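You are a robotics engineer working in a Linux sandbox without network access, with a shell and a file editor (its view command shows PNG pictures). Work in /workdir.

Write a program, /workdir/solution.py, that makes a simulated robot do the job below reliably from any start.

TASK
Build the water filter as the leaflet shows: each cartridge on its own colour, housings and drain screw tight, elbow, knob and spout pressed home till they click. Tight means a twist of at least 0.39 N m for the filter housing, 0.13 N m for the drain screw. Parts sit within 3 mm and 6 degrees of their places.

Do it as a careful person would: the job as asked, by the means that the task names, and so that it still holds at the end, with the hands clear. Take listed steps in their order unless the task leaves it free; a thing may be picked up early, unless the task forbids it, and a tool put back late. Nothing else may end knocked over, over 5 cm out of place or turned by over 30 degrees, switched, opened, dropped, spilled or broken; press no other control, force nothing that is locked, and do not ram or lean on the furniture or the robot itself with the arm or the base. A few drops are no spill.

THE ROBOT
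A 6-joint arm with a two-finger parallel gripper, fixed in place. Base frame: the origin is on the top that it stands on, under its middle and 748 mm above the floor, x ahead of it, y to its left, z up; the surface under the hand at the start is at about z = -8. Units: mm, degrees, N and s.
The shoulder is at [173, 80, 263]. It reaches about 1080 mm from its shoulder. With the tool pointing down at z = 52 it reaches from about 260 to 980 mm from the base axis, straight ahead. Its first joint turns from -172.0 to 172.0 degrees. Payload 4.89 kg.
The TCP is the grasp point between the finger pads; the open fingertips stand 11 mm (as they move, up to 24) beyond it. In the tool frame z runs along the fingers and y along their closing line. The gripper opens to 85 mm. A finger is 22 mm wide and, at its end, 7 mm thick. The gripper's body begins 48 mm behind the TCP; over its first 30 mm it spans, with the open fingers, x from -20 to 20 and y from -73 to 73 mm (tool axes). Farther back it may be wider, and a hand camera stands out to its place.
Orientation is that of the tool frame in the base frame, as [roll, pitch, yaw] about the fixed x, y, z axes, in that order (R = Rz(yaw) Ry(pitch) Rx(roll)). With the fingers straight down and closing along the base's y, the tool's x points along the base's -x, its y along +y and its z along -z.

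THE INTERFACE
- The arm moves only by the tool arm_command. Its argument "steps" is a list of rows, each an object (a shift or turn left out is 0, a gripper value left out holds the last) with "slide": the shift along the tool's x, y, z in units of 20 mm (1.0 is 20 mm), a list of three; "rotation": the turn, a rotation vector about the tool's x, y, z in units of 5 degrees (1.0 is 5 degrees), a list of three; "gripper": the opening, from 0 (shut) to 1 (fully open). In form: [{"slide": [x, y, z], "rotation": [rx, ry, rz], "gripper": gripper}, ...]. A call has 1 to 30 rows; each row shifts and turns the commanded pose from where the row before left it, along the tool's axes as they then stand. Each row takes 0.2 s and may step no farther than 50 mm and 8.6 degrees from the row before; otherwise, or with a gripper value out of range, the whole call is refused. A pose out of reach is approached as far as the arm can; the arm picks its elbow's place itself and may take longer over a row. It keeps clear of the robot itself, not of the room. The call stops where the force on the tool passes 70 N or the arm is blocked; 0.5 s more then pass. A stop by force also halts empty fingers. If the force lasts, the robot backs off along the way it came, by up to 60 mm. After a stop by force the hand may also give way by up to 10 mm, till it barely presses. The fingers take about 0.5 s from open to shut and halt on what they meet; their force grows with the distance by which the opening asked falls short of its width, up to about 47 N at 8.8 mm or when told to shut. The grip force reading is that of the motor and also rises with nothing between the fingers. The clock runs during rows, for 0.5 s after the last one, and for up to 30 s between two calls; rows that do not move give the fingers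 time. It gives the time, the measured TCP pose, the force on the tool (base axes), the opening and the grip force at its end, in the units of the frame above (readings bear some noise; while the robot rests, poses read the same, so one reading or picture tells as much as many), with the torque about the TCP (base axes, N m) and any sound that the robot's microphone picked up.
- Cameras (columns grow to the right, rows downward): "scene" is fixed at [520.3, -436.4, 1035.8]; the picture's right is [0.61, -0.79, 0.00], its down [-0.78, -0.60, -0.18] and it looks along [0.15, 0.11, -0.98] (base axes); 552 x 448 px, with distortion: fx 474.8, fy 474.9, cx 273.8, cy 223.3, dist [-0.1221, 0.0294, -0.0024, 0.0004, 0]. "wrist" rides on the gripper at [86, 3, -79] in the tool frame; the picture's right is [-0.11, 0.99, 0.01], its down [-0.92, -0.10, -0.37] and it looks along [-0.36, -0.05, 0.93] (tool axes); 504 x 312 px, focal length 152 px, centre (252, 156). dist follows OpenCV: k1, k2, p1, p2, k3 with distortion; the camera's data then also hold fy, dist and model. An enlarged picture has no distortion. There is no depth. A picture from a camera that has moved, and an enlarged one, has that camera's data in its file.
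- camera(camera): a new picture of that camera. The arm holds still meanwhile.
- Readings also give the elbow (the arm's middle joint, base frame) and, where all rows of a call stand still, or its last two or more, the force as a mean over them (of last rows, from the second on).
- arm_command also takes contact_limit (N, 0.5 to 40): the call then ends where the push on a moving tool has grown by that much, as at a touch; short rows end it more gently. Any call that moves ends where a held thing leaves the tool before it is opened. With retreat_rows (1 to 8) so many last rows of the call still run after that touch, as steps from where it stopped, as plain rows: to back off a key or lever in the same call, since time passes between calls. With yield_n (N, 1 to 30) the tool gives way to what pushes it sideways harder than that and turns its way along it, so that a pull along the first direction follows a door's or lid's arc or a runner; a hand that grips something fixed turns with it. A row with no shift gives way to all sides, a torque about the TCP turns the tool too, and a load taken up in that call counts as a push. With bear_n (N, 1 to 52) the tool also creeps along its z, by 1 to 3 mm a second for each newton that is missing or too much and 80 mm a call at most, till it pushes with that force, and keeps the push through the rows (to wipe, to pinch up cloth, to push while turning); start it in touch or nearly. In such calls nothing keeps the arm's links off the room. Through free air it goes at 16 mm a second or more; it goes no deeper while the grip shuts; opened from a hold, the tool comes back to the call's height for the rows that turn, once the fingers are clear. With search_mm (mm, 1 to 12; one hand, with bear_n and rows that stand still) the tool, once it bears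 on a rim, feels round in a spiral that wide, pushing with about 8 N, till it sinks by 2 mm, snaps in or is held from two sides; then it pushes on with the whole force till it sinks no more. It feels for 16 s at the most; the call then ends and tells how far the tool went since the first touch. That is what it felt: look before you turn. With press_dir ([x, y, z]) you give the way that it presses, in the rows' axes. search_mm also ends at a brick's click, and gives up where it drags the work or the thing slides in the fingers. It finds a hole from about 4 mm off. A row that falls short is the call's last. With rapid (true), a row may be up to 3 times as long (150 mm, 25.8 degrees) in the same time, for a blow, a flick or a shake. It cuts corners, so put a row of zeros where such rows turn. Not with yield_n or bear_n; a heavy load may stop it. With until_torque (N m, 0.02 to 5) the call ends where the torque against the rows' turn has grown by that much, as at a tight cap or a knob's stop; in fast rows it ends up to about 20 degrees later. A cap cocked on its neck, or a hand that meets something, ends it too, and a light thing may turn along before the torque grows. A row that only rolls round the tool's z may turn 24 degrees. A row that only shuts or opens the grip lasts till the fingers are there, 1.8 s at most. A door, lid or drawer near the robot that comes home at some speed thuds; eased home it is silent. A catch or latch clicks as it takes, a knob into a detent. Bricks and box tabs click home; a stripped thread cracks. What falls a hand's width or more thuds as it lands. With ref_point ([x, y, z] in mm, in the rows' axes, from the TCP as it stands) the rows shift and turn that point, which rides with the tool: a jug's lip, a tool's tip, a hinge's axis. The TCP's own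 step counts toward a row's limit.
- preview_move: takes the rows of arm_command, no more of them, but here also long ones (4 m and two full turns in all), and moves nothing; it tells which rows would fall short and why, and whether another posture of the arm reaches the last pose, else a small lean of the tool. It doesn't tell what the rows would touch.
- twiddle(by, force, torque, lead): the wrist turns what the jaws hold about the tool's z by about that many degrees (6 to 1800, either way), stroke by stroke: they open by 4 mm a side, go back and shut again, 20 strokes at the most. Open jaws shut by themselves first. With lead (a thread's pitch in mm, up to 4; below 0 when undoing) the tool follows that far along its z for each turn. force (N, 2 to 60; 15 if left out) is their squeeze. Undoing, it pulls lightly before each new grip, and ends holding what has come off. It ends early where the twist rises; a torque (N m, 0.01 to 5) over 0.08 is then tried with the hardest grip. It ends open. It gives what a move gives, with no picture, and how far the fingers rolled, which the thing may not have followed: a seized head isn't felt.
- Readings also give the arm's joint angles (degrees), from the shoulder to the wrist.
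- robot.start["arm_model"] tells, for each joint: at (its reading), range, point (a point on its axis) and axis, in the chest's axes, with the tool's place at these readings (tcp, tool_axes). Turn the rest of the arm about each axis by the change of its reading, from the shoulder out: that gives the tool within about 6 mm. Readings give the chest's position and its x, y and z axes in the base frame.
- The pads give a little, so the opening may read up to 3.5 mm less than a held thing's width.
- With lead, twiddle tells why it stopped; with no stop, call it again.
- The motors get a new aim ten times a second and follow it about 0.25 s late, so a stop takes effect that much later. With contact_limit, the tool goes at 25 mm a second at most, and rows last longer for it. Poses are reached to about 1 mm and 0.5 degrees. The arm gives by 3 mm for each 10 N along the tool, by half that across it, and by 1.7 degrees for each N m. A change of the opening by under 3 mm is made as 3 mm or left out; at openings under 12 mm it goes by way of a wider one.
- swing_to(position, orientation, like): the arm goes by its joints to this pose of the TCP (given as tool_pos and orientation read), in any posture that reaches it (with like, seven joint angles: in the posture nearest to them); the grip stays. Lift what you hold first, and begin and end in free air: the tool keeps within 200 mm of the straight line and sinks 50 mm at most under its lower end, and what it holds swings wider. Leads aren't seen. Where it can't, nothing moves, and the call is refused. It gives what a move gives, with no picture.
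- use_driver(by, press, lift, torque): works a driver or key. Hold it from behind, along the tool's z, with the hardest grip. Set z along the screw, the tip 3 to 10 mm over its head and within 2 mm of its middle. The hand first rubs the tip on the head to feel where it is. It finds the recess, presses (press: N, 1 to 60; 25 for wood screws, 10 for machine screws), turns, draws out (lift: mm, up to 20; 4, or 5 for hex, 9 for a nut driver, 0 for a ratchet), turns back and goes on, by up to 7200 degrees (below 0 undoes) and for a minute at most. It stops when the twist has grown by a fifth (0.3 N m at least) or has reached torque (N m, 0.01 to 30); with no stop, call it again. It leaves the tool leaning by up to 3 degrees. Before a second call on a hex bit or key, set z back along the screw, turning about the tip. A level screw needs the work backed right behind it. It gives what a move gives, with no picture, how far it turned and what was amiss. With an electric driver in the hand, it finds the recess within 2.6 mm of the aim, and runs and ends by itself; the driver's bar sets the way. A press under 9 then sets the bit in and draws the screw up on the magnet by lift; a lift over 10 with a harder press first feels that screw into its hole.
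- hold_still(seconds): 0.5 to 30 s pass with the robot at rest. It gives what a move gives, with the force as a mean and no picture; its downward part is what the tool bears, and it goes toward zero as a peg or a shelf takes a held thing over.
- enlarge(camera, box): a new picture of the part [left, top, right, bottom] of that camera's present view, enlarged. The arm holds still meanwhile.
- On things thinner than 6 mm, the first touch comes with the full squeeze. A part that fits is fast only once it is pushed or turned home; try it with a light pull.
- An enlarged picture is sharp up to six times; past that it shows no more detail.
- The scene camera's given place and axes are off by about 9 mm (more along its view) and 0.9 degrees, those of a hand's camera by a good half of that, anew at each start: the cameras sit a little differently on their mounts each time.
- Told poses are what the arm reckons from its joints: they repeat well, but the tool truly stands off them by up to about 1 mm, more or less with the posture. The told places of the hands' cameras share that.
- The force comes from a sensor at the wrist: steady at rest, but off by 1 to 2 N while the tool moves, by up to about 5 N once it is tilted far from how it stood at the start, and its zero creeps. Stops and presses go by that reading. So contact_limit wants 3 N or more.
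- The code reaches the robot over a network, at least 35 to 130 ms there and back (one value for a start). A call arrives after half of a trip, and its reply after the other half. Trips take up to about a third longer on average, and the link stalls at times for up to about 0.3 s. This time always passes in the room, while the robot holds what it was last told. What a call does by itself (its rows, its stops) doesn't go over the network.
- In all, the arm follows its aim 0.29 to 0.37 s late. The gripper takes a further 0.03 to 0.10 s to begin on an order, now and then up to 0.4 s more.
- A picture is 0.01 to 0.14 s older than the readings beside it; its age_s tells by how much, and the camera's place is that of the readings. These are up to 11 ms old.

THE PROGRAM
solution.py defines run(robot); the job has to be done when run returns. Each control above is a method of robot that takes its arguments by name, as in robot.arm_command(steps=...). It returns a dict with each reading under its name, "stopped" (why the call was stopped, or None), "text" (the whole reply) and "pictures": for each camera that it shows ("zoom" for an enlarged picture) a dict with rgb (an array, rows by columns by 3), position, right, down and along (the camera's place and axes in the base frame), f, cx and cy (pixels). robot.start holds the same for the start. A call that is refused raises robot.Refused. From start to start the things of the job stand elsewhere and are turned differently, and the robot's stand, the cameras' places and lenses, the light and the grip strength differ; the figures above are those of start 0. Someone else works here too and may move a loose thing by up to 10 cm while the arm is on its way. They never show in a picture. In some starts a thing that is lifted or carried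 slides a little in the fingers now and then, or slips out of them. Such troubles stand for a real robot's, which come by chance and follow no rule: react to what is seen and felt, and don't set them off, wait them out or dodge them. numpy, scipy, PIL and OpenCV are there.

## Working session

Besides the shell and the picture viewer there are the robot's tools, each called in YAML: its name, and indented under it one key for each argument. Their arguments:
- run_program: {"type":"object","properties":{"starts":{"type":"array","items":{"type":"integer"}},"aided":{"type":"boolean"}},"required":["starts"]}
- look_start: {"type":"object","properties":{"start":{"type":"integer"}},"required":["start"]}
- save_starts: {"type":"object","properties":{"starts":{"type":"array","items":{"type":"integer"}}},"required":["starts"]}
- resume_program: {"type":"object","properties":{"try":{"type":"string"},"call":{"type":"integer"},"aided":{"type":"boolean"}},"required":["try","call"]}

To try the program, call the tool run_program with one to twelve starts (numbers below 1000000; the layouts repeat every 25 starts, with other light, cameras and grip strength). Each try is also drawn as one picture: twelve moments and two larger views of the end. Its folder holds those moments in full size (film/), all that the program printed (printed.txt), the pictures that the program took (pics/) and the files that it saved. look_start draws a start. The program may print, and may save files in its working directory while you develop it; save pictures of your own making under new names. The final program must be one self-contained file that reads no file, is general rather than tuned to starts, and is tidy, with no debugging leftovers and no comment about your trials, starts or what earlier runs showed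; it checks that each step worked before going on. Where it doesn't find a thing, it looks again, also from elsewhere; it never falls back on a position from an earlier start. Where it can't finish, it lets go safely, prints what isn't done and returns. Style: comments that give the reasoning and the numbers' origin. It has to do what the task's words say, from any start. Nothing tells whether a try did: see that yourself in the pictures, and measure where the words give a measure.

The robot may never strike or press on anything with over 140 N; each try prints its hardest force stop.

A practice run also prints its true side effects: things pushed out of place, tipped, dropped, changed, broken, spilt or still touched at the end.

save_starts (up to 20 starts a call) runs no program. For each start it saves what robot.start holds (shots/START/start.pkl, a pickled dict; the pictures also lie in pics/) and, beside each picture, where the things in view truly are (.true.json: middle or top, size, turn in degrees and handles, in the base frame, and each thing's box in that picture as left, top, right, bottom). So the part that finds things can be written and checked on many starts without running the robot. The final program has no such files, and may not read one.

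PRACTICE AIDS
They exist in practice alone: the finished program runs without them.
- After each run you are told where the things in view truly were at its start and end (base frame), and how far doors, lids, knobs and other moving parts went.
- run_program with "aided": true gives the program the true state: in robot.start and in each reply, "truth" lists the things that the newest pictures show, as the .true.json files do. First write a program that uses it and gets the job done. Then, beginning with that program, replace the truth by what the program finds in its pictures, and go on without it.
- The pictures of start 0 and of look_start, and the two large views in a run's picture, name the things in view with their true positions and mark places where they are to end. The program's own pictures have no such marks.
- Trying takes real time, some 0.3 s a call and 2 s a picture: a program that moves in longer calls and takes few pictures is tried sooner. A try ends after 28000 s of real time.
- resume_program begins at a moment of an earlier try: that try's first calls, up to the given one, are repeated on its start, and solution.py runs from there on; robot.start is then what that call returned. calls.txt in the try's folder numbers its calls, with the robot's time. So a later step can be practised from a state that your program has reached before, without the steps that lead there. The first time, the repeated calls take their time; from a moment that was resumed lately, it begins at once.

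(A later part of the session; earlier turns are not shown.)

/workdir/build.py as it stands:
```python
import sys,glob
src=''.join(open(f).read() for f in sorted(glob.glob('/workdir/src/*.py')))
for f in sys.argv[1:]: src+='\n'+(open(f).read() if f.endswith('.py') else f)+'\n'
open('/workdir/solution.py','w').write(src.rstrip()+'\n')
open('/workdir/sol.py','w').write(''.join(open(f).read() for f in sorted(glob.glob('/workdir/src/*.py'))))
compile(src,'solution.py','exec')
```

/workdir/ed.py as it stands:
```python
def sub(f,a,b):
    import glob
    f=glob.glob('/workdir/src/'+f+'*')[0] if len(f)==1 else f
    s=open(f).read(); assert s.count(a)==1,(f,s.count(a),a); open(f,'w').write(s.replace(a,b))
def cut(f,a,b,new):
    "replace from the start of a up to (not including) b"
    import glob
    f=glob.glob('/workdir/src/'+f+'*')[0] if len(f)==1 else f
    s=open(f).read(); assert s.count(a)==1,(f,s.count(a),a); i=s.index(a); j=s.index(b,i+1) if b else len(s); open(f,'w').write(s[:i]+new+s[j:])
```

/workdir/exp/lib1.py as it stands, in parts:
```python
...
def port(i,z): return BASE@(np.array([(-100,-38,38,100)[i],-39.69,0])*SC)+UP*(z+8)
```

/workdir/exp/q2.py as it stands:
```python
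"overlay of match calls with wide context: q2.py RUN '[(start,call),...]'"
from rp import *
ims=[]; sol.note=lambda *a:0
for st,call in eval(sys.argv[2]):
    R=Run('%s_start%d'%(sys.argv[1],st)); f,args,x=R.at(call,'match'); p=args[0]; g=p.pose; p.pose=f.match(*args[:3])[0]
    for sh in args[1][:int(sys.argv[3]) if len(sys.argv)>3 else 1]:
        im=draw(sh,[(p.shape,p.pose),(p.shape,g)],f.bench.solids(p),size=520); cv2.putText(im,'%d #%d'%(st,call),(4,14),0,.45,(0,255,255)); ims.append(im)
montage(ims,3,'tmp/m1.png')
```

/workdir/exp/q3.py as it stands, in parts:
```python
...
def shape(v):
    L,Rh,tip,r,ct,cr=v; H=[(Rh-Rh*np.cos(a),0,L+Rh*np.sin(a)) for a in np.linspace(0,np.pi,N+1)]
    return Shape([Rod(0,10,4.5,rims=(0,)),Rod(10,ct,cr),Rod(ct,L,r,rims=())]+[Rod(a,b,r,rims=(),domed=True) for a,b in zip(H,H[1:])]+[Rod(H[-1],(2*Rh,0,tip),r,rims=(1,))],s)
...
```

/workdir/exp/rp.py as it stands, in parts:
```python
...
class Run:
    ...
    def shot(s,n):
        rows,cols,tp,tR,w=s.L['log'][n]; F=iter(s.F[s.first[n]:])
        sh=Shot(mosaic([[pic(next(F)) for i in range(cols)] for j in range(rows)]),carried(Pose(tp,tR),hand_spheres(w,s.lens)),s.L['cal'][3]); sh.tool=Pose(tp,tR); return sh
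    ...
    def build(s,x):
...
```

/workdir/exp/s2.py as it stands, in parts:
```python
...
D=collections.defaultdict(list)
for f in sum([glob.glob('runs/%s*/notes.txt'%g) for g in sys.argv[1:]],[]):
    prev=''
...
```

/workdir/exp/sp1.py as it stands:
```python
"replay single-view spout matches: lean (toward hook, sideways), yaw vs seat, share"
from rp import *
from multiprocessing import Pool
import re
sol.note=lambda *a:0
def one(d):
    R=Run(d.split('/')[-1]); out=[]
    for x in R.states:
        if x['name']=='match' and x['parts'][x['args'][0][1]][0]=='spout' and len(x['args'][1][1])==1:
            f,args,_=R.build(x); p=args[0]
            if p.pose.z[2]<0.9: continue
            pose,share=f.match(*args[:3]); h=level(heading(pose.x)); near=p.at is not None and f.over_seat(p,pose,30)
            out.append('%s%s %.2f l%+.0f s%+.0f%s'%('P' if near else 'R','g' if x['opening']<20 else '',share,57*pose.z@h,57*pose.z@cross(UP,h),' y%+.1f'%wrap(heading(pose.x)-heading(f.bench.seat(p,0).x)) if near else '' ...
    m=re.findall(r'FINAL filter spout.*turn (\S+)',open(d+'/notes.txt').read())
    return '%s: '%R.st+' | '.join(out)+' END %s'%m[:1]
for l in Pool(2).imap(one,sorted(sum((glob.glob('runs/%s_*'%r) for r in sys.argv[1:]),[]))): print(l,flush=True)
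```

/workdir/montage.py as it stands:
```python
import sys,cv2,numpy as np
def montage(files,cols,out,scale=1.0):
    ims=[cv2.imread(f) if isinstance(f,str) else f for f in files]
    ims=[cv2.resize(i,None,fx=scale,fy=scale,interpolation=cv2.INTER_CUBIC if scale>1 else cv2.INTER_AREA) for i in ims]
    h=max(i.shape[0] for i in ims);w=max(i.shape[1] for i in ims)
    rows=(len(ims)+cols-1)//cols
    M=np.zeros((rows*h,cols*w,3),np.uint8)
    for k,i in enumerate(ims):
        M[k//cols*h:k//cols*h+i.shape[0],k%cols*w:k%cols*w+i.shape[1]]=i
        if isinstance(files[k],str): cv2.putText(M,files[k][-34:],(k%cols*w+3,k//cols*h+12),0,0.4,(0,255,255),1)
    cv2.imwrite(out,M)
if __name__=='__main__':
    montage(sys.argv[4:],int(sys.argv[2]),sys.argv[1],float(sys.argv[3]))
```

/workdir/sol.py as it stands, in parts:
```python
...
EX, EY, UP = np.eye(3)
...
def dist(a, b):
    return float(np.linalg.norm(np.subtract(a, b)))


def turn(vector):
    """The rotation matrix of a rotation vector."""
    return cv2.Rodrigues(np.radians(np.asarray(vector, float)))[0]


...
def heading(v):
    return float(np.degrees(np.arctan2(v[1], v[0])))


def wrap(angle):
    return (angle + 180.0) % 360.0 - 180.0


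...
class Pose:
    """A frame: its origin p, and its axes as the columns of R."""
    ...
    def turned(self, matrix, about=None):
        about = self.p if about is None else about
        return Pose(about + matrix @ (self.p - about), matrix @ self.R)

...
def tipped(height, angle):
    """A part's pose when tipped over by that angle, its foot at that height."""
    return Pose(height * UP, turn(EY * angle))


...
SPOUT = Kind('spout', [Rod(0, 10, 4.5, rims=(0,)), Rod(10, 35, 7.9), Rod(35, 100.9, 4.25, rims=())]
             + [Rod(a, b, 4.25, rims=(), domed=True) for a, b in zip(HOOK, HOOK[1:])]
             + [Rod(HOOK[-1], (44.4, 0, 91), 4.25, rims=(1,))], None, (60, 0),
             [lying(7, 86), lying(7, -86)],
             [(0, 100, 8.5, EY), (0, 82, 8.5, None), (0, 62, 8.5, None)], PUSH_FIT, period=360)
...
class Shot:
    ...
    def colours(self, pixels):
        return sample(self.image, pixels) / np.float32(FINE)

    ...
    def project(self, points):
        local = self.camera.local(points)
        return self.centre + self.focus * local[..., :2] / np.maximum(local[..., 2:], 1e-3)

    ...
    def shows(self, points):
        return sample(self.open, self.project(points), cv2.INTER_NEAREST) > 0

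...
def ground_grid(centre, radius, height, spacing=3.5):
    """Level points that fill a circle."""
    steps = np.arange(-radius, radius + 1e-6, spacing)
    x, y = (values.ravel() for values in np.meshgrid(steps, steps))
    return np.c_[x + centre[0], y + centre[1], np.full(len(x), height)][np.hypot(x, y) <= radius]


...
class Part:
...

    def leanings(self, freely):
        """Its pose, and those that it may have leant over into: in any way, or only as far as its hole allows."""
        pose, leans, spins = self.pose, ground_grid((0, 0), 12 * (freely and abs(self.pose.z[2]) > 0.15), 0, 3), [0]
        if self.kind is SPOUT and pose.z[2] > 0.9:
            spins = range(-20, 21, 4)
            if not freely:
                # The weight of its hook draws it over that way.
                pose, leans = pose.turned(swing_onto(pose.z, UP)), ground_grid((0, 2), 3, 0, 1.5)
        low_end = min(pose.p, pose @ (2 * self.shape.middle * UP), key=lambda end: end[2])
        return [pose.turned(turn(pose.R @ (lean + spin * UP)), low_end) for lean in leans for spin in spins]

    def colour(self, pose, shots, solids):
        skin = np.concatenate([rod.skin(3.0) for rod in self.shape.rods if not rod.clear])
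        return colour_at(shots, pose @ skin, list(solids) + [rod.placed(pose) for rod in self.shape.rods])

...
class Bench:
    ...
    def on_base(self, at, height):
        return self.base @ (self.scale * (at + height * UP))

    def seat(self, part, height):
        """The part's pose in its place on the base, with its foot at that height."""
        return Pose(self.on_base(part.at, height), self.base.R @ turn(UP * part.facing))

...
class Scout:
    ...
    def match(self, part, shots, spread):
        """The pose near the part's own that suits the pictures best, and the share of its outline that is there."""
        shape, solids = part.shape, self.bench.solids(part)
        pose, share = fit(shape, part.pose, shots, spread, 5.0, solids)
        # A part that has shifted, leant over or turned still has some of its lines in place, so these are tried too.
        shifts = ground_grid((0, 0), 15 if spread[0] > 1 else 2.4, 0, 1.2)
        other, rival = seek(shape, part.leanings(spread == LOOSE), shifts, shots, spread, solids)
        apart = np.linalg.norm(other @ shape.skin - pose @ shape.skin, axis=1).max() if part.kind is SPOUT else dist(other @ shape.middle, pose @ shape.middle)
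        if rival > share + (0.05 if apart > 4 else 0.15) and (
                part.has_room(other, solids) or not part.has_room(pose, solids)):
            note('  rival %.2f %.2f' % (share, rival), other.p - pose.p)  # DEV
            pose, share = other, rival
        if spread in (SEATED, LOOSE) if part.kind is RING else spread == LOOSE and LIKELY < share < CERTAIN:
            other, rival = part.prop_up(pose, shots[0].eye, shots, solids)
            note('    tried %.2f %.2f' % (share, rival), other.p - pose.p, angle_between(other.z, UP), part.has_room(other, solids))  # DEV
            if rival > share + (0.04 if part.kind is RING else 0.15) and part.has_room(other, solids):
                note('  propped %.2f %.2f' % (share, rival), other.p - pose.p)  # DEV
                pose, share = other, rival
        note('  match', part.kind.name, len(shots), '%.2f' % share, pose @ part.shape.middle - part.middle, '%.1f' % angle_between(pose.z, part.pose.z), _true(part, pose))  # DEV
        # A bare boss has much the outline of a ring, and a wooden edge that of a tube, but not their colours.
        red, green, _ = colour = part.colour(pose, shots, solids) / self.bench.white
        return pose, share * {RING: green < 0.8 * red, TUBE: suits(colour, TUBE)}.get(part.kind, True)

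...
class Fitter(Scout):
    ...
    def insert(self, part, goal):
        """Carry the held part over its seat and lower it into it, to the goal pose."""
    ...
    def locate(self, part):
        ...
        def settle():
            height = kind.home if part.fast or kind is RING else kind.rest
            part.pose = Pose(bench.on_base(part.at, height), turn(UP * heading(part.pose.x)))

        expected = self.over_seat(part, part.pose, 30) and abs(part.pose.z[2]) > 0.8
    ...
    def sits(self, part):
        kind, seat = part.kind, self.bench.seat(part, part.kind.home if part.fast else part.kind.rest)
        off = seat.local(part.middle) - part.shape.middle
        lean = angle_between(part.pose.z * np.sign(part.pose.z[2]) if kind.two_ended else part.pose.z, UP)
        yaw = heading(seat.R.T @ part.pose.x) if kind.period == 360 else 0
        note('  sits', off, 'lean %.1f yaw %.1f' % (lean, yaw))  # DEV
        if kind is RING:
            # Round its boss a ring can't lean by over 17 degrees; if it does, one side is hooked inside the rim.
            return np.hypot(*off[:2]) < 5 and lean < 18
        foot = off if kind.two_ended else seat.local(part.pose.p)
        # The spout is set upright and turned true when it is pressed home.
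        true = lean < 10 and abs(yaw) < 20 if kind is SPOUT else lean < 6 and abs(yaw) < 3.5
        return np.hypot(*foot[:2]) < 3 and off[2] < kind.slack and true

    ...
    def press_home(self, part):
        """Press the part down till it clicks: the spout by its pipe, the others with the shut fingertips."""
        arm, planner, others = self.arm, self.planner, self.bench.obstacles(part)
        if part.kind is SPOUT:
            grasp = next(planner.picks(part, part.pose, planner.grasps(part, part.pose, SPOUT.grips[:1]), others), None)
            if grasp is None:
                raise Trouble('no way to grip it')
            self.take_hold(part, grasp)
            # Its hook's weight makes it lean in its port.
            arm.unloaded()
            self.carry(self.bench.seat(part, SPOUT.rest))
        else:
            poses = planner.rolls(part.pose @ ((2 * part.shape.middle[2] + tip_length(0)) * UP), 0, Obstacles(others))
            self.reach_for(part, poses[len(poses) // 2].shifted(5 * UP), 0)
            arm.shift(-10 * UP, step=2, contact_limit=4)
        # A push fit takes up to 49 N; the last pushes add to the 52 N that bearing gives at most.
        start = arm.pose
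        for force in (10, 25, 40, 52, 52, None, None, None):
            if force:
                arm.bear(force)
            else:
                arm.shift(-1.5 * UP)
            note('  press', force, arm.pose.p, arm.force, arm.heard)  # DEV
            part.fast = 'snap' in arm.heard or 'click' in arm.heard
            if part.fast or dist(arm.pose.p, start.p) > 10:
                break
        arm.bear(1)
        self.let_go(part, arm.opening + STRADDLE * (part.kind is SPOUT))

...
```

```bash
cd /workdir && export OMP_NUM_THREADS=1 OPENBLAS_NUM_THREADS=1 && cat > tmp/e5.py <<'EOF'
import sys; sys.path.insert(0,'/workdir')
from ed import *
cut('e','    def leanings','    def colour(self, pose','''    def variants(self, leaning):
        """Its pose, and those that it may have swung round into or, if so allowed, leant over into."""
        pose, hooked = self.pose, self.kind is SPOUT and self.pose.z[2] > 0.9
        leans = ground_grid((0, 0), 12 * (leaning and abs(pose.z[2]) > 0.15), 0, 3)
        spins = range(-18, 19, 9 if leaning else 2) if hooked else [0]
        low_end = min(pose.p, pose @ (2 * self.shape.middle * UP), key=lambda end: end[2])
        return [pose.turned(turn(pose.R @ (lean + spin * UP)), low_end) for lean in leans for spin in spins]

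''')
sub('h','part.leanings(','part.variants(')
sub('i','''            part.pose = Pose(bench.on_base(part.at, height), turn(UP * heading(part.pose.x)))
''','''            # Till it has clicked, the weight of its hook makes the spout lean as far as its port allows.
            lean = 2.7 * (kind is SPOUT and not part.fast)
            part.pose = Pose(bench.on_base(part.at, height), turn(UP * heading(part.pose.x))) @ tipped(0, lean)
''')
sub('i','''            # Its hook's weight makes it lean in its port.
''','''            # It is set upright and turned true first.
''')
sub('exp/sp1.py','''            pose,share=f.match''','''            if p.pose.z[2]>0.9999 and not p.fast: p.pose=p.pose@tipped(0,2.7)
            pose,share=f.match''')
EOF
python3 tmp/e5.py && python3 build.py exp/dev.py && time python3 exp/sp1.py 030 032 > tmp/sp_new.txt; cat tmp/sp_new.txt | cut -c1-250
```

```text
211: R 0.65 l+4 s-0 | Rg 0.76 l+5 s-1 | P 0.67 l+3 s+0 y+0.8 | Pg 0.63 l+3 s-0 y+0.8 | P 0.65 l+0 s-0 y-0.5 END ['0']
218: R 0.64 l+4 s-0 | Rg 0.63 l+6 s-0 | P 0.64 l+3 s-1 y+0.2 | Pg 0.71 l+2 s+0 y-0.9 | P 0.73 l-0 s+0 y-0.1 END ['0']
219: R 0.75 l+4 s+0 | Rg 0.75 l+4 s+0 | P 0.67 l+3 s-1 y+0.1 | Pg 0.64 l+2 s+0 y-1.8 | P 0.75 l-0 s+0 y-0.8 END ['0']
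222: R 0.66 l+4 s-0 | Rg 0.77 l+5 s-0 | P 0.69 l+3 s+0 y+1.2 | Pg 0.68 l+3 s-0 y+1.6 | P 0.79 l+0 s+0 y+0.2 END ['1']
223: R 0.69 l+4 s+0 | Rg 0.59 l+5 s-0 | P 0.64 l+4 s+1 y+0.6 | Pg 0.68 l+2 s+0 y+1.7 | P 0.72 l-0 s+0 y-0.5 END ['0']
224:  END []
226: R 0.67 l+4 s-0 | Rg 0.56 l+5 s-0 | P 0.56 l+3 s-1 y+0.1 | Pg 0.66 l+3 s+1 y-3.1 | P 0.53 l-0 s-0 y+0.7 END ['1']
227: R 0.61 l+4 s-0 | Rg 0.76 l+5 s-0 | R 0.68 l+5 s-0 | Rg 0.70 l+4 s-0 | R 0.66 l+2 s+0 | Rg 0.59 l+1 s-0 | R 0.75 l+5 s+0 | Rg 0.65 l+5 s-0 | P 0.60 l+4 s+1 y+1.0 | Pg 0.67 l+3 s+0 y+1.3 | P 0.71 l+0 s+0 y-0.5 END ['-1']
253: R 0.67 l+4 s-0 | Rg 0.74 l+5 s-0 | P 0.72 l+2 s+0 y+1.3 | Pg 0.72 l+2 s+0 y+0.4 | P 0.75 l-0 s+0 y-0.1 END ['0']
254: R 0.66 l+4 s+0 | Rg 0.64 l+4 s+1 | P 0.68 l+4 s-1 y-0.2 | Pg 0.62 l+3 s-0 y-1.3 | P 0.77 l+1 s+0 y-0.8 END ['-1']
255: R 0.70 l+4 s-0 | Rg 0.63 l+4 s-0 | P 0.60 l+4 s-0 y-0.0 | Pg 0.75 l+3 s+0 y-1.6 | P 0.74 l+0 s-0 y-0.0 END ['1']
256: R 0.56 l+4 s-0 | Rg 0.67 l+6 s+1 | P 0.70 l+3 s-1 y+0.3 | Pg 0.71 l+3 s+0 y-2.6 | P 0.79 l+0 s+0 y-0.6 END ['0']
257: R 0.69 l+4 s-0 | Rg 0.58 l+5 s-0 | P 0.61 l+3 s-0 y-0.6 | Pg 0.73 l+3 s-0 y-0.6 | P 0.77 l-0 s+0 y-0.3 END ['-1']
258: R 0.69 l+4 s-0 | Rg 0.66 l+4 s-1 | P 0.65 l+3 s+0 y-0.5 | Pg 0.75 l+3 s-0 y+1.2 | P 0.71 l-0 s-0 y+0.3 END ['0']
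259: R 0.58 l+4 s-0 | Rg 0.63 l+6 s+0 | P 0.68 l+4 s-0 y-0.1 | Pg 0.68 l+2 s-1 y+1.0 | P 0.69 l-0 s-0 y-1.1 END ['-2']
260: R 0.65 l+4 s-0 | R 0.59 l+4 s-0 | Rg 0.54 l+4 s-0 | P 0.70 l+4 s+0 y+0.6 | Pg 0.69 l+3 s-0 y+2.8 | P 0.79 l+0 s+0 y-2.6 END ['-2']
262: R 0.70 l+4 s-0 | Rg 0.62 l+5 s-1 | P 0.73 l+4 s+0 y+0.1 | Pg 0.63 l+2 s+1 y-1.2 | P 0.74 l-0 s+0 y+0.7 END ['1']
263: R 0.67 l+4 s-0 | Rg 0.66 l+4 s-1 | R 0.65 l+4 s-1 | Rg 0.69 l+5 s+1 | P 0.52 l+3 s-0 y+10.5 | Pg 0.66 l+3 s-1 y+9.6 | P 0.73 l+0 s-1 y+4.8 END ['5']
real	0m8.128s
user	0m14.928s
sys	0m0.226s
```

```bash
cd /workdir && export OMP_NUM_THREADS=1 OPENBLAS_NUM_THREADS=1 && sed -e "s/=='spout' and/==KIND and/; s/FINAL filter spout/FINAL \\\\w+ '+KIND+r'/; /0.9999/d; s/^sol.note=.*/sol.note=lambda *a:0; KIND=sys.argv.pop(1)/; s/%wrap(heading(pose.x)-heading(f.bench.seat(p,0).x))/%(wrap((heading(pose.x)-heading(f.bench.seat(p,0).x))*360\/p.kind.period)*p.kind.period\/360)/; s/%m\[:1\]/%[wrap(int(v)*8)\/8 for v in m[:1]]/" exp/sp1.py > exp/sp2.py && python3 exp/sp2.py knob 030 032 | sed 's/ l[-+]. s[-+].//g' | cut -c1-200; python3 exp/sp2.py elbow 030 032 | sed 's/ l[-+]. s[-+].//g' | cut -c1-220
```

```text
211: R 0.73 | R 0.72 | P 0.77 y+0.8 | P 0.78 y+0.8 | P 0.74 y+0.7 END [1.0]
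218: R 0.68 | R 0.56 | P 0.77 y-0.2 | P 0.80 y-0.4 | P 0.76 y+0.1 END [0.0]
219: R 0.73 | R 0.61 | P 0.75 y-1.0 | P 0.80 y-1.2 | P 0.79 y-1.4 END [-1.0]
222: P 0.71 y-0.5 | P 0.79 y-1.2 | P 0.75 y-1.3 END [-1.0]
223: R 0.72 | R 0.59 | P 0.62 y-5.2 | P 0.78 y-5.5 | P 0.73 y-5.6 END [-5.0]
224:  END []
226: R 0.68 | R 0.76 | P 0.66 y-1.4 | P 0.78 y-1.7 | P 0.73 y-1.5 END [-2.0]
227: P 0.93 y-1.1 | P 0.82 y-1.5 | P 0.79 y-1.6 END [-2.0]
253: R 0.82 | R 0.60 | R 0.76 | R 0.68 | P 0.84 y+1.1 | P 0.86 y+1.2 | P 0.82 y+1.8 END [2.0]
254: R 0.63 | R 0.79 | P 0.70 y-0.5 | P 0.69 y-0.5 | P 0.68 y-0.4 END [-1.0]
255: R 0.73 | R 0.60 | P 0.79 y-0.4 | P 0.79 y-0.7 | P 0.76 y-1.1 END [-1.0]
256: P 0.92 y+1.3 | P 0.79 y+1.2 | P 0.80 y+1.3 END [1.0]
257: R 0.73 | R 0.75 | P 0.78 y+0.8 | P 0.82 y+0.7 | P 0.77 y+0.8 END [1.0]
258: R 0.70 | R 0.78 | P 0.77 y-0.3 | P 0.82 y-0.4 | P 0.81 y-0.3 END [0.0]
259: R 0.67 | R 0.79 | P 0.68 y+1.6 | P 0.69 y+1.6 | P 0.70 y+1.7 END [2.0]
260: R 0.61 | R 0.58 | P 0.63 y+0.2 | P 0.78 y+0.2 | P 0.76 y+0.4 END [0.0]
262: R 0.70 | R 0.73 | P 0.74 y-5.2 | P 0.79 y-5.2 | P 0.76 y-5.2 END [-5.0]
263: R 0.79 | R 0.79 | P 0.75 y-0.5 | P 0.76 y-0.6 | P 0.72 y-0.3 END [-1.0]
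211: P 0.91 y+84.7 | P 0.84 y+83.9 | Pg 0.72 y+83.5 | P 0.86 y+4.0 | P 0.84 y+3.9 | P 0.81 y+2.5 | P 0.86 y+1.4 | P 0.76 y+1.5 | P 0.79 y+1.2 END [2.0]
218: P 0.89 y+73.7 | P 0.81 y+72.7 | Pg 0.68 y+72.5 | P 0.84 y-0.8 | P 0.78 y-1.1 | P 0.78 y-1.4 END [0.0]
219: P 0.90 y+72.4 | P 0.81 y+71.8 | Pg 0.77 y+71.0 | P 0.85 y-0.8 | P 0.78 y-1.2 | P 0.83 y-1.8 END [-1.0]
222: P 0.90 y+75.2 | P 0.84 y+74.4 | Pg 0.69 y+74.4 | P 0.82 y+0.4 | P 0.85 y+0.3 | P 0.85 y-0.1 END [1.0]
223: P 0.86 y+67.8 | P 0.78 y+67.4 | Pg 0.66 y+67.4 | P 0.80 y-0.4 | P 0.75 y-0.6 | P 0.76 y-1.0 END [0.0]
224:  END []
226: P 0.88 y+90.4 | P 0.78 y+89.2 | Pg 0.62 y+88.7 | P 0.82 y+0.4 | P 0.82 y-0.3 | P 0.87 y-0.3 END [0.0]
227: P 0.87 y+70.9 | P 0.83 y+69.5 | Pg 0.66 y+69.3 | P 0.83 y+0.3 | P 0.78 y+0.0 | P 0.79 y-0.2 END [0.0]
253: P 0.87 y-119.0 | P 0.91 y-120.1 | Pg 0.81 y-120.9 | P 0.89 y-64.5 | P 0.88 y-64.5 | P 0.84 y-64.1 | P 0.83 y+0.2 | P 0.86 y+0.6 | P 0.84 y+0.7 END [0.0]
254: P 0.29 y+87.7 | P 0.84 l+11 s+4 y+81.0 | Pg 0.76 l+12 s+3 y+81.0 | P 0.85 y+2.1 | P 0.70 y+1.9 | P 0.77 y+1.6 END [2.0]
255: P 0.84 y+69.3 | P 0.77 y+75.2 | Pg 0.73 y+75.5 | P 0.83 y-0.2 | P 0.75 y-0.8 | P 0.75 y-1.2 END [0.0]
256: P 0.87 y+71.0 | P 0.83 y+70.9 | Pg 0.67 y+72.1 | P 0.85 y-1.5 | P 0.79 y-1.8 | P 0.81 y-2.7 END [-2.0]
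257: P 0.84 y+69.2 | P 0.88 y+68.8 | Pg 0.84 y+68.7 | P 0.87 y+1.7 | P 0.71 y+1.8 | P 0.73 y+2.0 END [3.0]
258: P 0.86 y-137.7 | P 0.86 y-138.8 | Pg 0.82 y-139.7 | P 0.85 y-67.5 | P 0.82 y-66.9 | P 0.79 y-66.4 | P 0.88 y-0.7 | P 0.82 y-1.0 | P 0.83 y-0.9 END [-1.0]
259: P 0.87 y+63.9 | P 0.80 y+66.7 | Pg 0.71 y+68.4 | P 0.86 y-0.1 | P 0.78 y+0.3 | P 0.74 y+0.1 END [1.0]
260: P 0.90 y+87.8 | P 0.80 y+86.9 | Pg 0.76 y+88.2 | P 0.83 y-0.9 | P 0.83 y-1.0 | P 0.82 y-1.5 END [-1.0]
262: P 0.85 y+74.4 | P 0.78 y+74.4 | Pg 0.74 y+74.8 | P 0.78 y+0.2 | P 0.80 y+0.4 | P 0.78 y+0.1 END [1.0]
263: P 0.89 y+77.4 | P 0.80 y+76.6 | Pg 0.76 y+76.8 | P 0.82 y-0.1 | P 0.86 y-0.3 | P 0.85 y-0.7 END [0.0]
```

```bash
cd /workdir && python3 - <<'EOF'
import sys; sys.path.insert(0,'/workdir')
from ed import *
sub('a','''def wrap(angle):
    return (angle + 180.0) % 360.0 - 180.0''','''def wrap(angle, period=360.0):
    return (angle + period / 2) % period - period / 2''')
sub('i','''yaw = heading(seat.R.T @ part.pose.x) if kind.period == 360 else 0''','''yaw = wrap(heading(seat.R.T @ part.pose.x), kind.period) if kind.period else 0''')
EOF
for s in 253 255 260; do echo "== $s"; grep -B5 -A6 "PRINT.*\(missed\|ring: it has shifted\)" runs/032_start$s/notes.txt | sed 's/  */ /g' | cut -c1-130; done
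```

```text
== 253
1012 #591 PART 13 elbow -100.0
1012 #604 plan az 135 tilt -20 -> az 150 tilt -20 cost 70 145 [504.6 46.3 11.8]
1028 #606 tight [ 892.8 -508.9 130.9]
1028 #607 match elbow 1 0.81 [ 0.3 -0.2 -0.1] 0.1 TRUE[-2.2 -1.8 0.1] tilt 90
1038 #611 gripped 18.8 33.8 [-3.1 6.6 7. ] 36.3
1039 #612 PRINT elbow: the jaws missed it
1054 #619 rival 0.34 0.82 [-3.8 -5.3 -2.1]
1054 #619 match elbow 2 0.82 [-0.9 -6. 0.3] 6.4 TRUE[-2.3 -0.8 -0.3] tilt 90
1054 #619 sits [264.8 -66.2 -46.5] lean 90.7 yaw -73.7
1054 #741 plan az 141 tilt -10 -> az 165 tilt -10 cost 1 4 [518.5 30.6 -2.3]
1075 #743 match knob 1 0.82 [ 0.1 0.1 -0.1] 0.0 TRUE[-1.4 -0.1 -0.8] tilt 0
1084 #747 gripped 28.4 29.3 [0.3 0.2 0.3] 38.9
== 255
37 #64 candidate elbow 0.55 [ 843.9 -226.7 5.2] 7.475025139773965e-05
37 #64 PART 0 seal ring 76.0
37 #64 plan az 150 tilt 0 -> az 150 tilt 0 cost 5 11 [ 742.1 -198. 44.6]
72 #66 match seal ring 1 0.94 [0.1 0.2 0.4] 0.2 TRUE[-0.6 -0. -0. ] tilt 0
80 #70 gripped 0.0 5.7 [ 0.1 -0.1 0.7] 40.4
82 #71 PRINT seal ring: the jaws missed it
91 #78 rival 0.09 0.23 [ -3.5 -12.4 -2.2]
91 #78 tried 0.23 0.96 [-9.3 -9.5 -5.2] 16.801912473921107 True
91 #78 propped 0.23 0.96 [-9.3 -9.5 -5.2]
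91 #78 match seal ring 2 0.96 [-14.2 -24.7 -5.4] 16.7 TRUE[-0.5 -0.2 -0.6] tilt 17
91 #78 sits [ -33.9 -204.2 -39.4] lean 16.8 yaw 0.0
91 #78 plan az 123 tilt 0 -> az 165 tilt -6 cost 4 9 [ 742.1 -198. 44.6]
109 #80 match seal ring 1 0.97 [-0.4 0.2 0.1] 0.1 TRUE[-0.1 -0.4 -0.8] tilt 17
117 #84 gripped 0.0 5.7 [-0.2 0.5 4.2] 41.4
118 #85 PRINT seal ring: the jaws missed it
128 #92 rival 0.31 0.97 [-8.8 0.7 0.2]
128 #92 tried 0.97 0.97 [-0. -0. 0.] 14.344748870959867 True
128 #92 match seal ring 2 0.97 [-13.7 1.2 -1.4] 2.5 TRUE[-0.4 -0.6 -0.4] tilt 15
128 #92 sits [ -45.9 -211.8 -40.6] lean 14.3 yaw 0.0
128 #92 plan az 62 tilt 10 -> az 150 tilt -4 cost 4 10 [ 742.1 -198. 44.6]
139 #94 match seal ring 1 0.97 [0.1 0. 0. ] 0.2 TRUE[-0.5 -0.6 -0.4] tilt 15
== 260
151 #191 proud -0.1
151 #191 PART 2 seal ring -76.0
151 #198 plan az 150 tilt 0 -> az 150 tilt -0 cost 8 14 [ 604. -116.7 43.1]
157 #200 rival 0.39 0.96 [-3.8 -6.3 0.7]
157 #200 match seal ring 1 0.96 [ -5.4 -10. 0.7] 0.5 TRUE[-0.4 0.3 1.4] tilt 0
157 #200 PRINT seal ring: it has shifted
164 #205 tried 0.96 0.96 [ 0. -0. 0.] 0.6272273699022428 True
164 #205 match seal ring 2 0.96 [-0.6 0.7 1.3] 0.9 TRUE[ 0.2 -0.4 0.2] tilt 0
164 #205 sits [-164.5 -127. -31.6] lean 0.6 yaw 0.0
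164 #371 plan az 149 tilt 0 -> az 150 tilt -0 cost 2 9 [ 604. -116.7 43.1]
195 #373 match seal ring 1 0.95 [ 0.1 -0. 0.1] 0.1 TRUE[ 0.1 -0.3 0. ] tilt 0
204 #377 gripped 6.0 5.4 [ 0.1 -0.1 0.4] 32.3
--
993 #996 proud 1.0
993 #996 PART 13 elbow -100.0
993 #1041 plan az 139 tilt -20 -> az 120 tilt -21 cost 14 89 [ 463.2 -361.9 6.3]
1006 #1043 match elbow 1 0.72 [ 0.4 -0. -0. ] 0.3 TRUE[ 0.9 -0.5 -0.3] tilt 90
1016 #1047 gripped 0.0 35.1 [ 0.1 -0.3 0.5] 25.9
1017 #1048 PRINT elbow: the jaws missed it
1026 #1055 rival 0.11 0.17 [11.7 -0.8 2.2]
1026 #1055 match elbow 2 0.17 [13.7 -2.4 -0.1] 1.9 TRUE[ 0.3 78.9 0.8] tilt 90
1040 #1063 candidate elbow 0.57 [ 814. -440.1 5.7] 7.315042153701381e-05
1048 #1067 match elbow 2 0.73 [-0.3 -0.2 0.2] 0.9 TRUE[-0.6 -0.7 0.1] tilt 90
1048 #1067 sits [-355.3 142.3 -40.7] lean 90.8 yaw 83.0
1048 #1078 plan az 149 tilt -20 -> az 120 tilt -21 cost 14 89 [ 477.3 -340. 6.3]
```

```bash
cd /workdir && export OMP_NUM_THREADS=1 OPENBLAS_NUM_THREADS=1 && python3 build.py exp/dev.py && rm -f tmp/m1.png && python3 exp/q2.py 032 "[(255,66),(255,78),(255,80),(255,92),(255,94)]"; sed -n '/^139 #94/,/PART 2/p' runs/032_start255/notes.txt | sed 's/  */ /g' | cut -c1-130; sed -n '66,72p;80,86p' runs/032_start255/calls.txt | cut -c1-200; grep -h "gripped" runs/03[02]_*/notes.txt | awk '$5<7' | awk '{printf "%s/%s ", $4,$5}'
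```

```text
139 #94 match seal ring 1 0.97 [0.1 0. 0. ] 0.2 TRUE[-0.5 -0.6 -0.4] tilt 15
148 #98 gripped 5.5 5.7 [-0.1 -0.2 0.3] 49.6
148 #99 match seal ring 1 0.93 [-0.1 -0.1 0.1] 0.4 TRUE[-0.5 -0.5 -0.6] tilt 15
150 #100 weight 1.1 0.05
155 #102 in hand 0.92 0.91 aside 0.3 [-0.2 -0. -0.2] [-0.1 0. -0. ] TRUE[ 0.3 -0.4 -0.8] tilt 1 TRUE[ 0.1 -0.3 -1. ] tilt 1
155 #103 base 0.86 [0.2 0.3 0. ] 0.04 [ 660.8 -167.5 -2.4]
155 #104 guide 0.81 [-0.1 0.1 0. ]
158 #107 over [ 0.3 -0.6 2.5] 0.5
160 #108 down [ 1.8 -1.3 -0.4] [ 2.9 -2.7 0.5] stopped in row 4: the force on the tool 
164 #111 tried 0.48 0.69 [ 4.8 -0.7 -2.7] 21.277883515432006 False
164 #111 match seal ring 1 0.48 [0.1 0.2 2.5] 0.9 TRUE[-0.1 -0.6 7.4] tilt 15
164 #112 base 0.85 [-0.1 0.4 0. ] 0.07 [ 660.5 -167. -2.4]
168 #116 tried 0.78 0.82 [0. 0. 0.2] 12.749244340751074 True
168 #116 propped 0.78 0.82 [0. 0. 0.2]
168 #116 match seal ring 2 0.82 [-0. -0.6 9.1] 12.7 TRUE[ 0.1 -0.3 0.7] tilt 15
168 #116 sits [ 0.3 -0.6 -8.8] lean 12.7 yaw 0.0
168 #116 proud 9.1
172 #118 base 0.84 [ 0.1 0.1 -0. ] 0.02 [ 660.6 -166.8 -2.4]
180 #122 tamped [0.6 1.2 2.6] [2.2 4.2 1.3]
182 #123 STOP stopped in row 1: the held thing left the tool; the commanded pose is now the measured one
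185 #126 tried 0.68 0.88 [-1.3 0.9 6.8] 13.587511866406496 True
185 #126 propped 0.68 0.88 [-1.3 0.9 6.8]
185 #126 match seal ring 1 0.88 [-0.5 -0.6 9.7] 13.6 TRUE[ 0.4 -0.4 -0.9] tilt 14
185 #126 sits [-0. -0.8 -8.2] lean 13.6 yaw 0.0
185 #126 sits [-0. -0.8 -8.2] lean 13.6 yaw 0.0
185 #126 proud 9.7
186 #128 base 0.83 [-0.1 -0.1 -0. ] 0.04 [ 660.5 -167. -2.4]
194 #132 tamped [ 0.4 -0.5 13.5] [0. 0.2 0.3]
198 #136 tried 0.80 0.87 [-0.7 0.7 5.1] 43.05491044118064 False
198 #136 match seal ring 1 0.80 [ 0.5 -0.2 3.4] 0.9 TRUE[-0.5 0.2 5.5] tilt 12
198 #137 base 0.76 [-0. 0. -0.] 0.02 [ 660.4 -166.9 -2.4]
202 #141 tried 0.67 0.86 [0.6 0. 7.3] 11.942014892920499 True
202 #141 propped 0.67 0.86 [0.6 0. 7.3]
202 #141 match seal ring 2 0.86 [-0.3 -0.1 8.8] 11.9 TRUE[0.3 0.1 0.1] tilt 12
202 #141 sits [-0.2 -0.3 -9.2] lean 11.9 yaw 0.0
202 #141 proud 8.8
206 #143 base 0.84 [-0. -0.1 0. ] 0.07 [ 660.4 -167. -2.4]
214 #147 tamped [0.9 0.8 8. ] [0.7 0.2 1.1]
216 #149 slow way out
219 #151 rival 0.45 0.63 [ 0.7 -2.8 2.1]
219 #151 tried 0.63 0.72 [-2. 3.7 6. ] 18.202151133500557 True
219 #151 propped 0.63 0.72 [-2. 3.7 6. ]
219 #151 match seal ring 1 0.72 [-0.7 0.2 8.2] 18.2 TRUE[ 0.8 -1.2 0.6] tilt 12
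219 #152 base 0.81 [-0. -0.2 0. ] 0.06 [ 660.4 -167.3 -2.4]
223 #156 tried 0.80 0.85 [ 0.1 -0.2 0.6] 5.4210915176704955 True
223 #156 propped 0.80 0.85 [ 0.1 -0.2 0.6]
223 #156 match seal ring 2 0.85 [0.1 0.1 9.2] 5.4 TRUE[-0. -0.8 -0.3] tilt 12
223 #156 sits [-0. 0.1 -8.7] lean 5.4 yaw 0.0
223 #156 proud 9.2
227 #158 base 0.82 [-0.2 0.2 -0. ] 0.05 [ 660.2 -167. -2.4]
235 #162 tamped [-0.7 0. -0.7] [ 0.9 -0.4 1.7]
237 #164 slow way out
241 #166 tried 0.92 0.87 [-0.3 0. 0.1] 1.8645444592413485 True
241 #166 match seal ring 1 0.92 [-0.5 0.4 -0. ] 2.2 TRUE[-0.2 -0.2 -0.1] tilt 0
241 #166 sits [ -0.7 -0. -17.9] lean 2.2 yaw 0.0
241 #166 sits [ -0.7 -0. -17.9] lean 2.2 yaw 0.0
241 #166 proud -0.0
241 #166 PART 1 seal ring 0.0
241 #166 plan az 150 tilt 0 -> az 150 tilt 0 cost 5 11 [ 676. -146.5 44.6]
249 #168 match seal ring 1 0.95 [-0.2 0.8 0.3] 0.2 TRUE[-0.5 -0.3 0.2] tilt 0
257 #172 gripped 5.9 5.7 [ 0.3 -0.3 0.3] 50.2
257 #173 match seal ring 1 0.91 [-0.3 -0.2 0.4] 0.4 TRUE[-0.3 -0. -0.2] tilt 0
259 #174 weight 0.4 0.09
263 #176 in hand 0.86 0.87 aside 0.3 [ 0.4 -0.3 -0.5] [ 0. 0.3 -0.1] TRUE[ 0.1 -0.5 0.1] tilt 0 TRUE[ 0.6 -0.4 -0.4] tilt 0
263 #177 base 0.77 [ 0.1 -0.1 0. ] 0.12 [ 660.3 -167.1 -2.4]
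263 #178 guide 0.84 [-0.1 -0.1 0. ]
266 #181 over [0.2 0.3 1.6] -0.2
267 #182 down [ 0. -0. -1.2] [ 0. -0.1 0.6] stopped in row 3: the force on the tool 
271 #185 tried 0.91 0.75 [ 0.3 -0. 1.3] 32.24061364816254 False
271 #185 match seal ring 1 0.91 [-0.1 0.4 0.2] 2.5 TRUE[ 0. 0.3 -0.3] tilt 0
271 #185 sits [ -0.2 0.2 -17.7] lean 2.5 yaw 0.0
271 #185 sits [ -0.2 0.2 -17.7] lean 2.5 yaw 0.0
271 #185 proud 0.2
271 #185 PART 2 seal ring -76.0
66 71.8 s enlarge
67 73.3 s arm_command
68 77.7 s arm_command
69 78.9 s arm_command
70 80.2 s arm_command
71 81.5 s arm_command
72 82.5 s arm_command
80 108.8 s enlarge
81 110.3 s arm_command
82 114.7 s arm_command
83 115.9 s arm_command
84 117.2 s arm_command
85 118.4 s arm_command
86 119.5 s arm_command
6.1/6.3 6.1/6.3 6.1/6.3 5.9/5.7 5.9/5.7 5.5/5.7 5.6/5.6 5.9/5.6 5.9/5.6 6.1/6.0 6.1/6.0 6.1/6.0 0.0/6.1 4.8/6.1 5.9/6.1 5.6/6.1 4.8/6.1 6.0/6.0 6.0/6.0 6.0/6.0 5.9/6.2 5.7/6.2 5.9/6.2 6.0/6.1 6.0/6.1 6.0/6.1 6.0/6.2 6.0/6.2 6.0/6.2 5.6/6.1 6.0/6.1 6.0/6.1 0.0/5.7 0.0/5.7 5.5/5.7 5.9/5.7 5.9/5.7 5.9/6.1 5.9/6.1 5.9/6.1 6.0/6.0 5.5/6.0 6.0/6.0 6.0/6.0 6.0/5.4 6.0/5.4 5.6/5.4 5.5/5.6 6.0/5.6 6.0/5.6 6.0/5.4 5.6/5.4 6.0/5.4 5.9/5.4 5.6/5.4 5.6/5.4 6.0/5.9 6.0/5.9 6.0/5.9 6.0/5.9 
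```

View /workdir/tmp/m1.png

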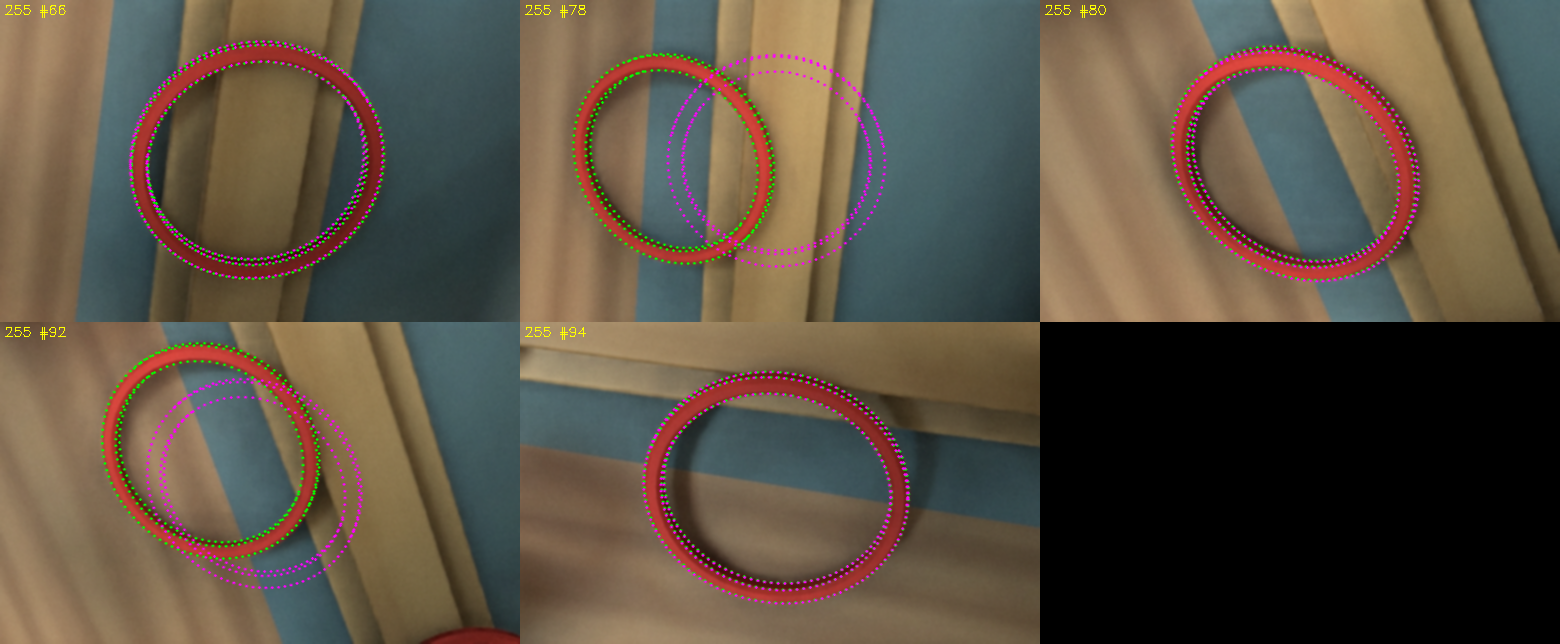

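```bash
cd /workdir; awk 'length>120 && !/# DEV/ {print FILENAME":"FNR": "length}' src/*.py
```

```text
src/b_arm.py:214: 122
src/c_parts.py:81: 123
src/c_parts.py:90: 122
src/f_bench.py:84: 125
src/h_scout.py:132: 159
src/i_job.py:73: 121
```

```bash
cd /workdir && export OMP_NUM_THREADS=1 OPENBLAS_NUM_THREADS=1 && cat > exp/lf.py <<'EOF'
from rp import *
ims=[]
for d in sorted(sum((glob.glob('runs/%s*'%r) for r in sys.argv[1:]),[])):
    R=Run(d.split('/')[-1]); f,_,_=R.build([x for x in R.states if x['name']=='install'][0]); b=f.bench
    B=min(b.boards,key=lambda x:dist(x.middle,b.centre))
    u,v=np.meshgrid(np.linspace(-1,1,500),np.linspace(1,-1,360)); P=B.pose@(np.dstack([u,-1+0*u,v])*B.half)
    S=[R.shot(n) for n in range(5)]
    area=lambda s:cv2.contourArea(np.float32(s.project(P[[0,0,-1,-1],[0,-1,-1,0]])))**.5*s.shows(P[::20,::20]).mean()**4
    s=max(S,key=area); im=s.colours(s.project(P))[...,::-1]; im=np.clip(im*235/np.percentile(im,80),0,255).astype('u1'); im=np.ascontiguousarray(im)
    cv2.putText(im,str(R.st),(440,16),0,.55,(0,0,255)); ims.append(im)
montage(ims,4,'tmp/m1.png')
EOF
rm -f tmp/m1.png; python3 exp/lf.py 032 030_start211 030_start218
```

```text
(no output)
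```

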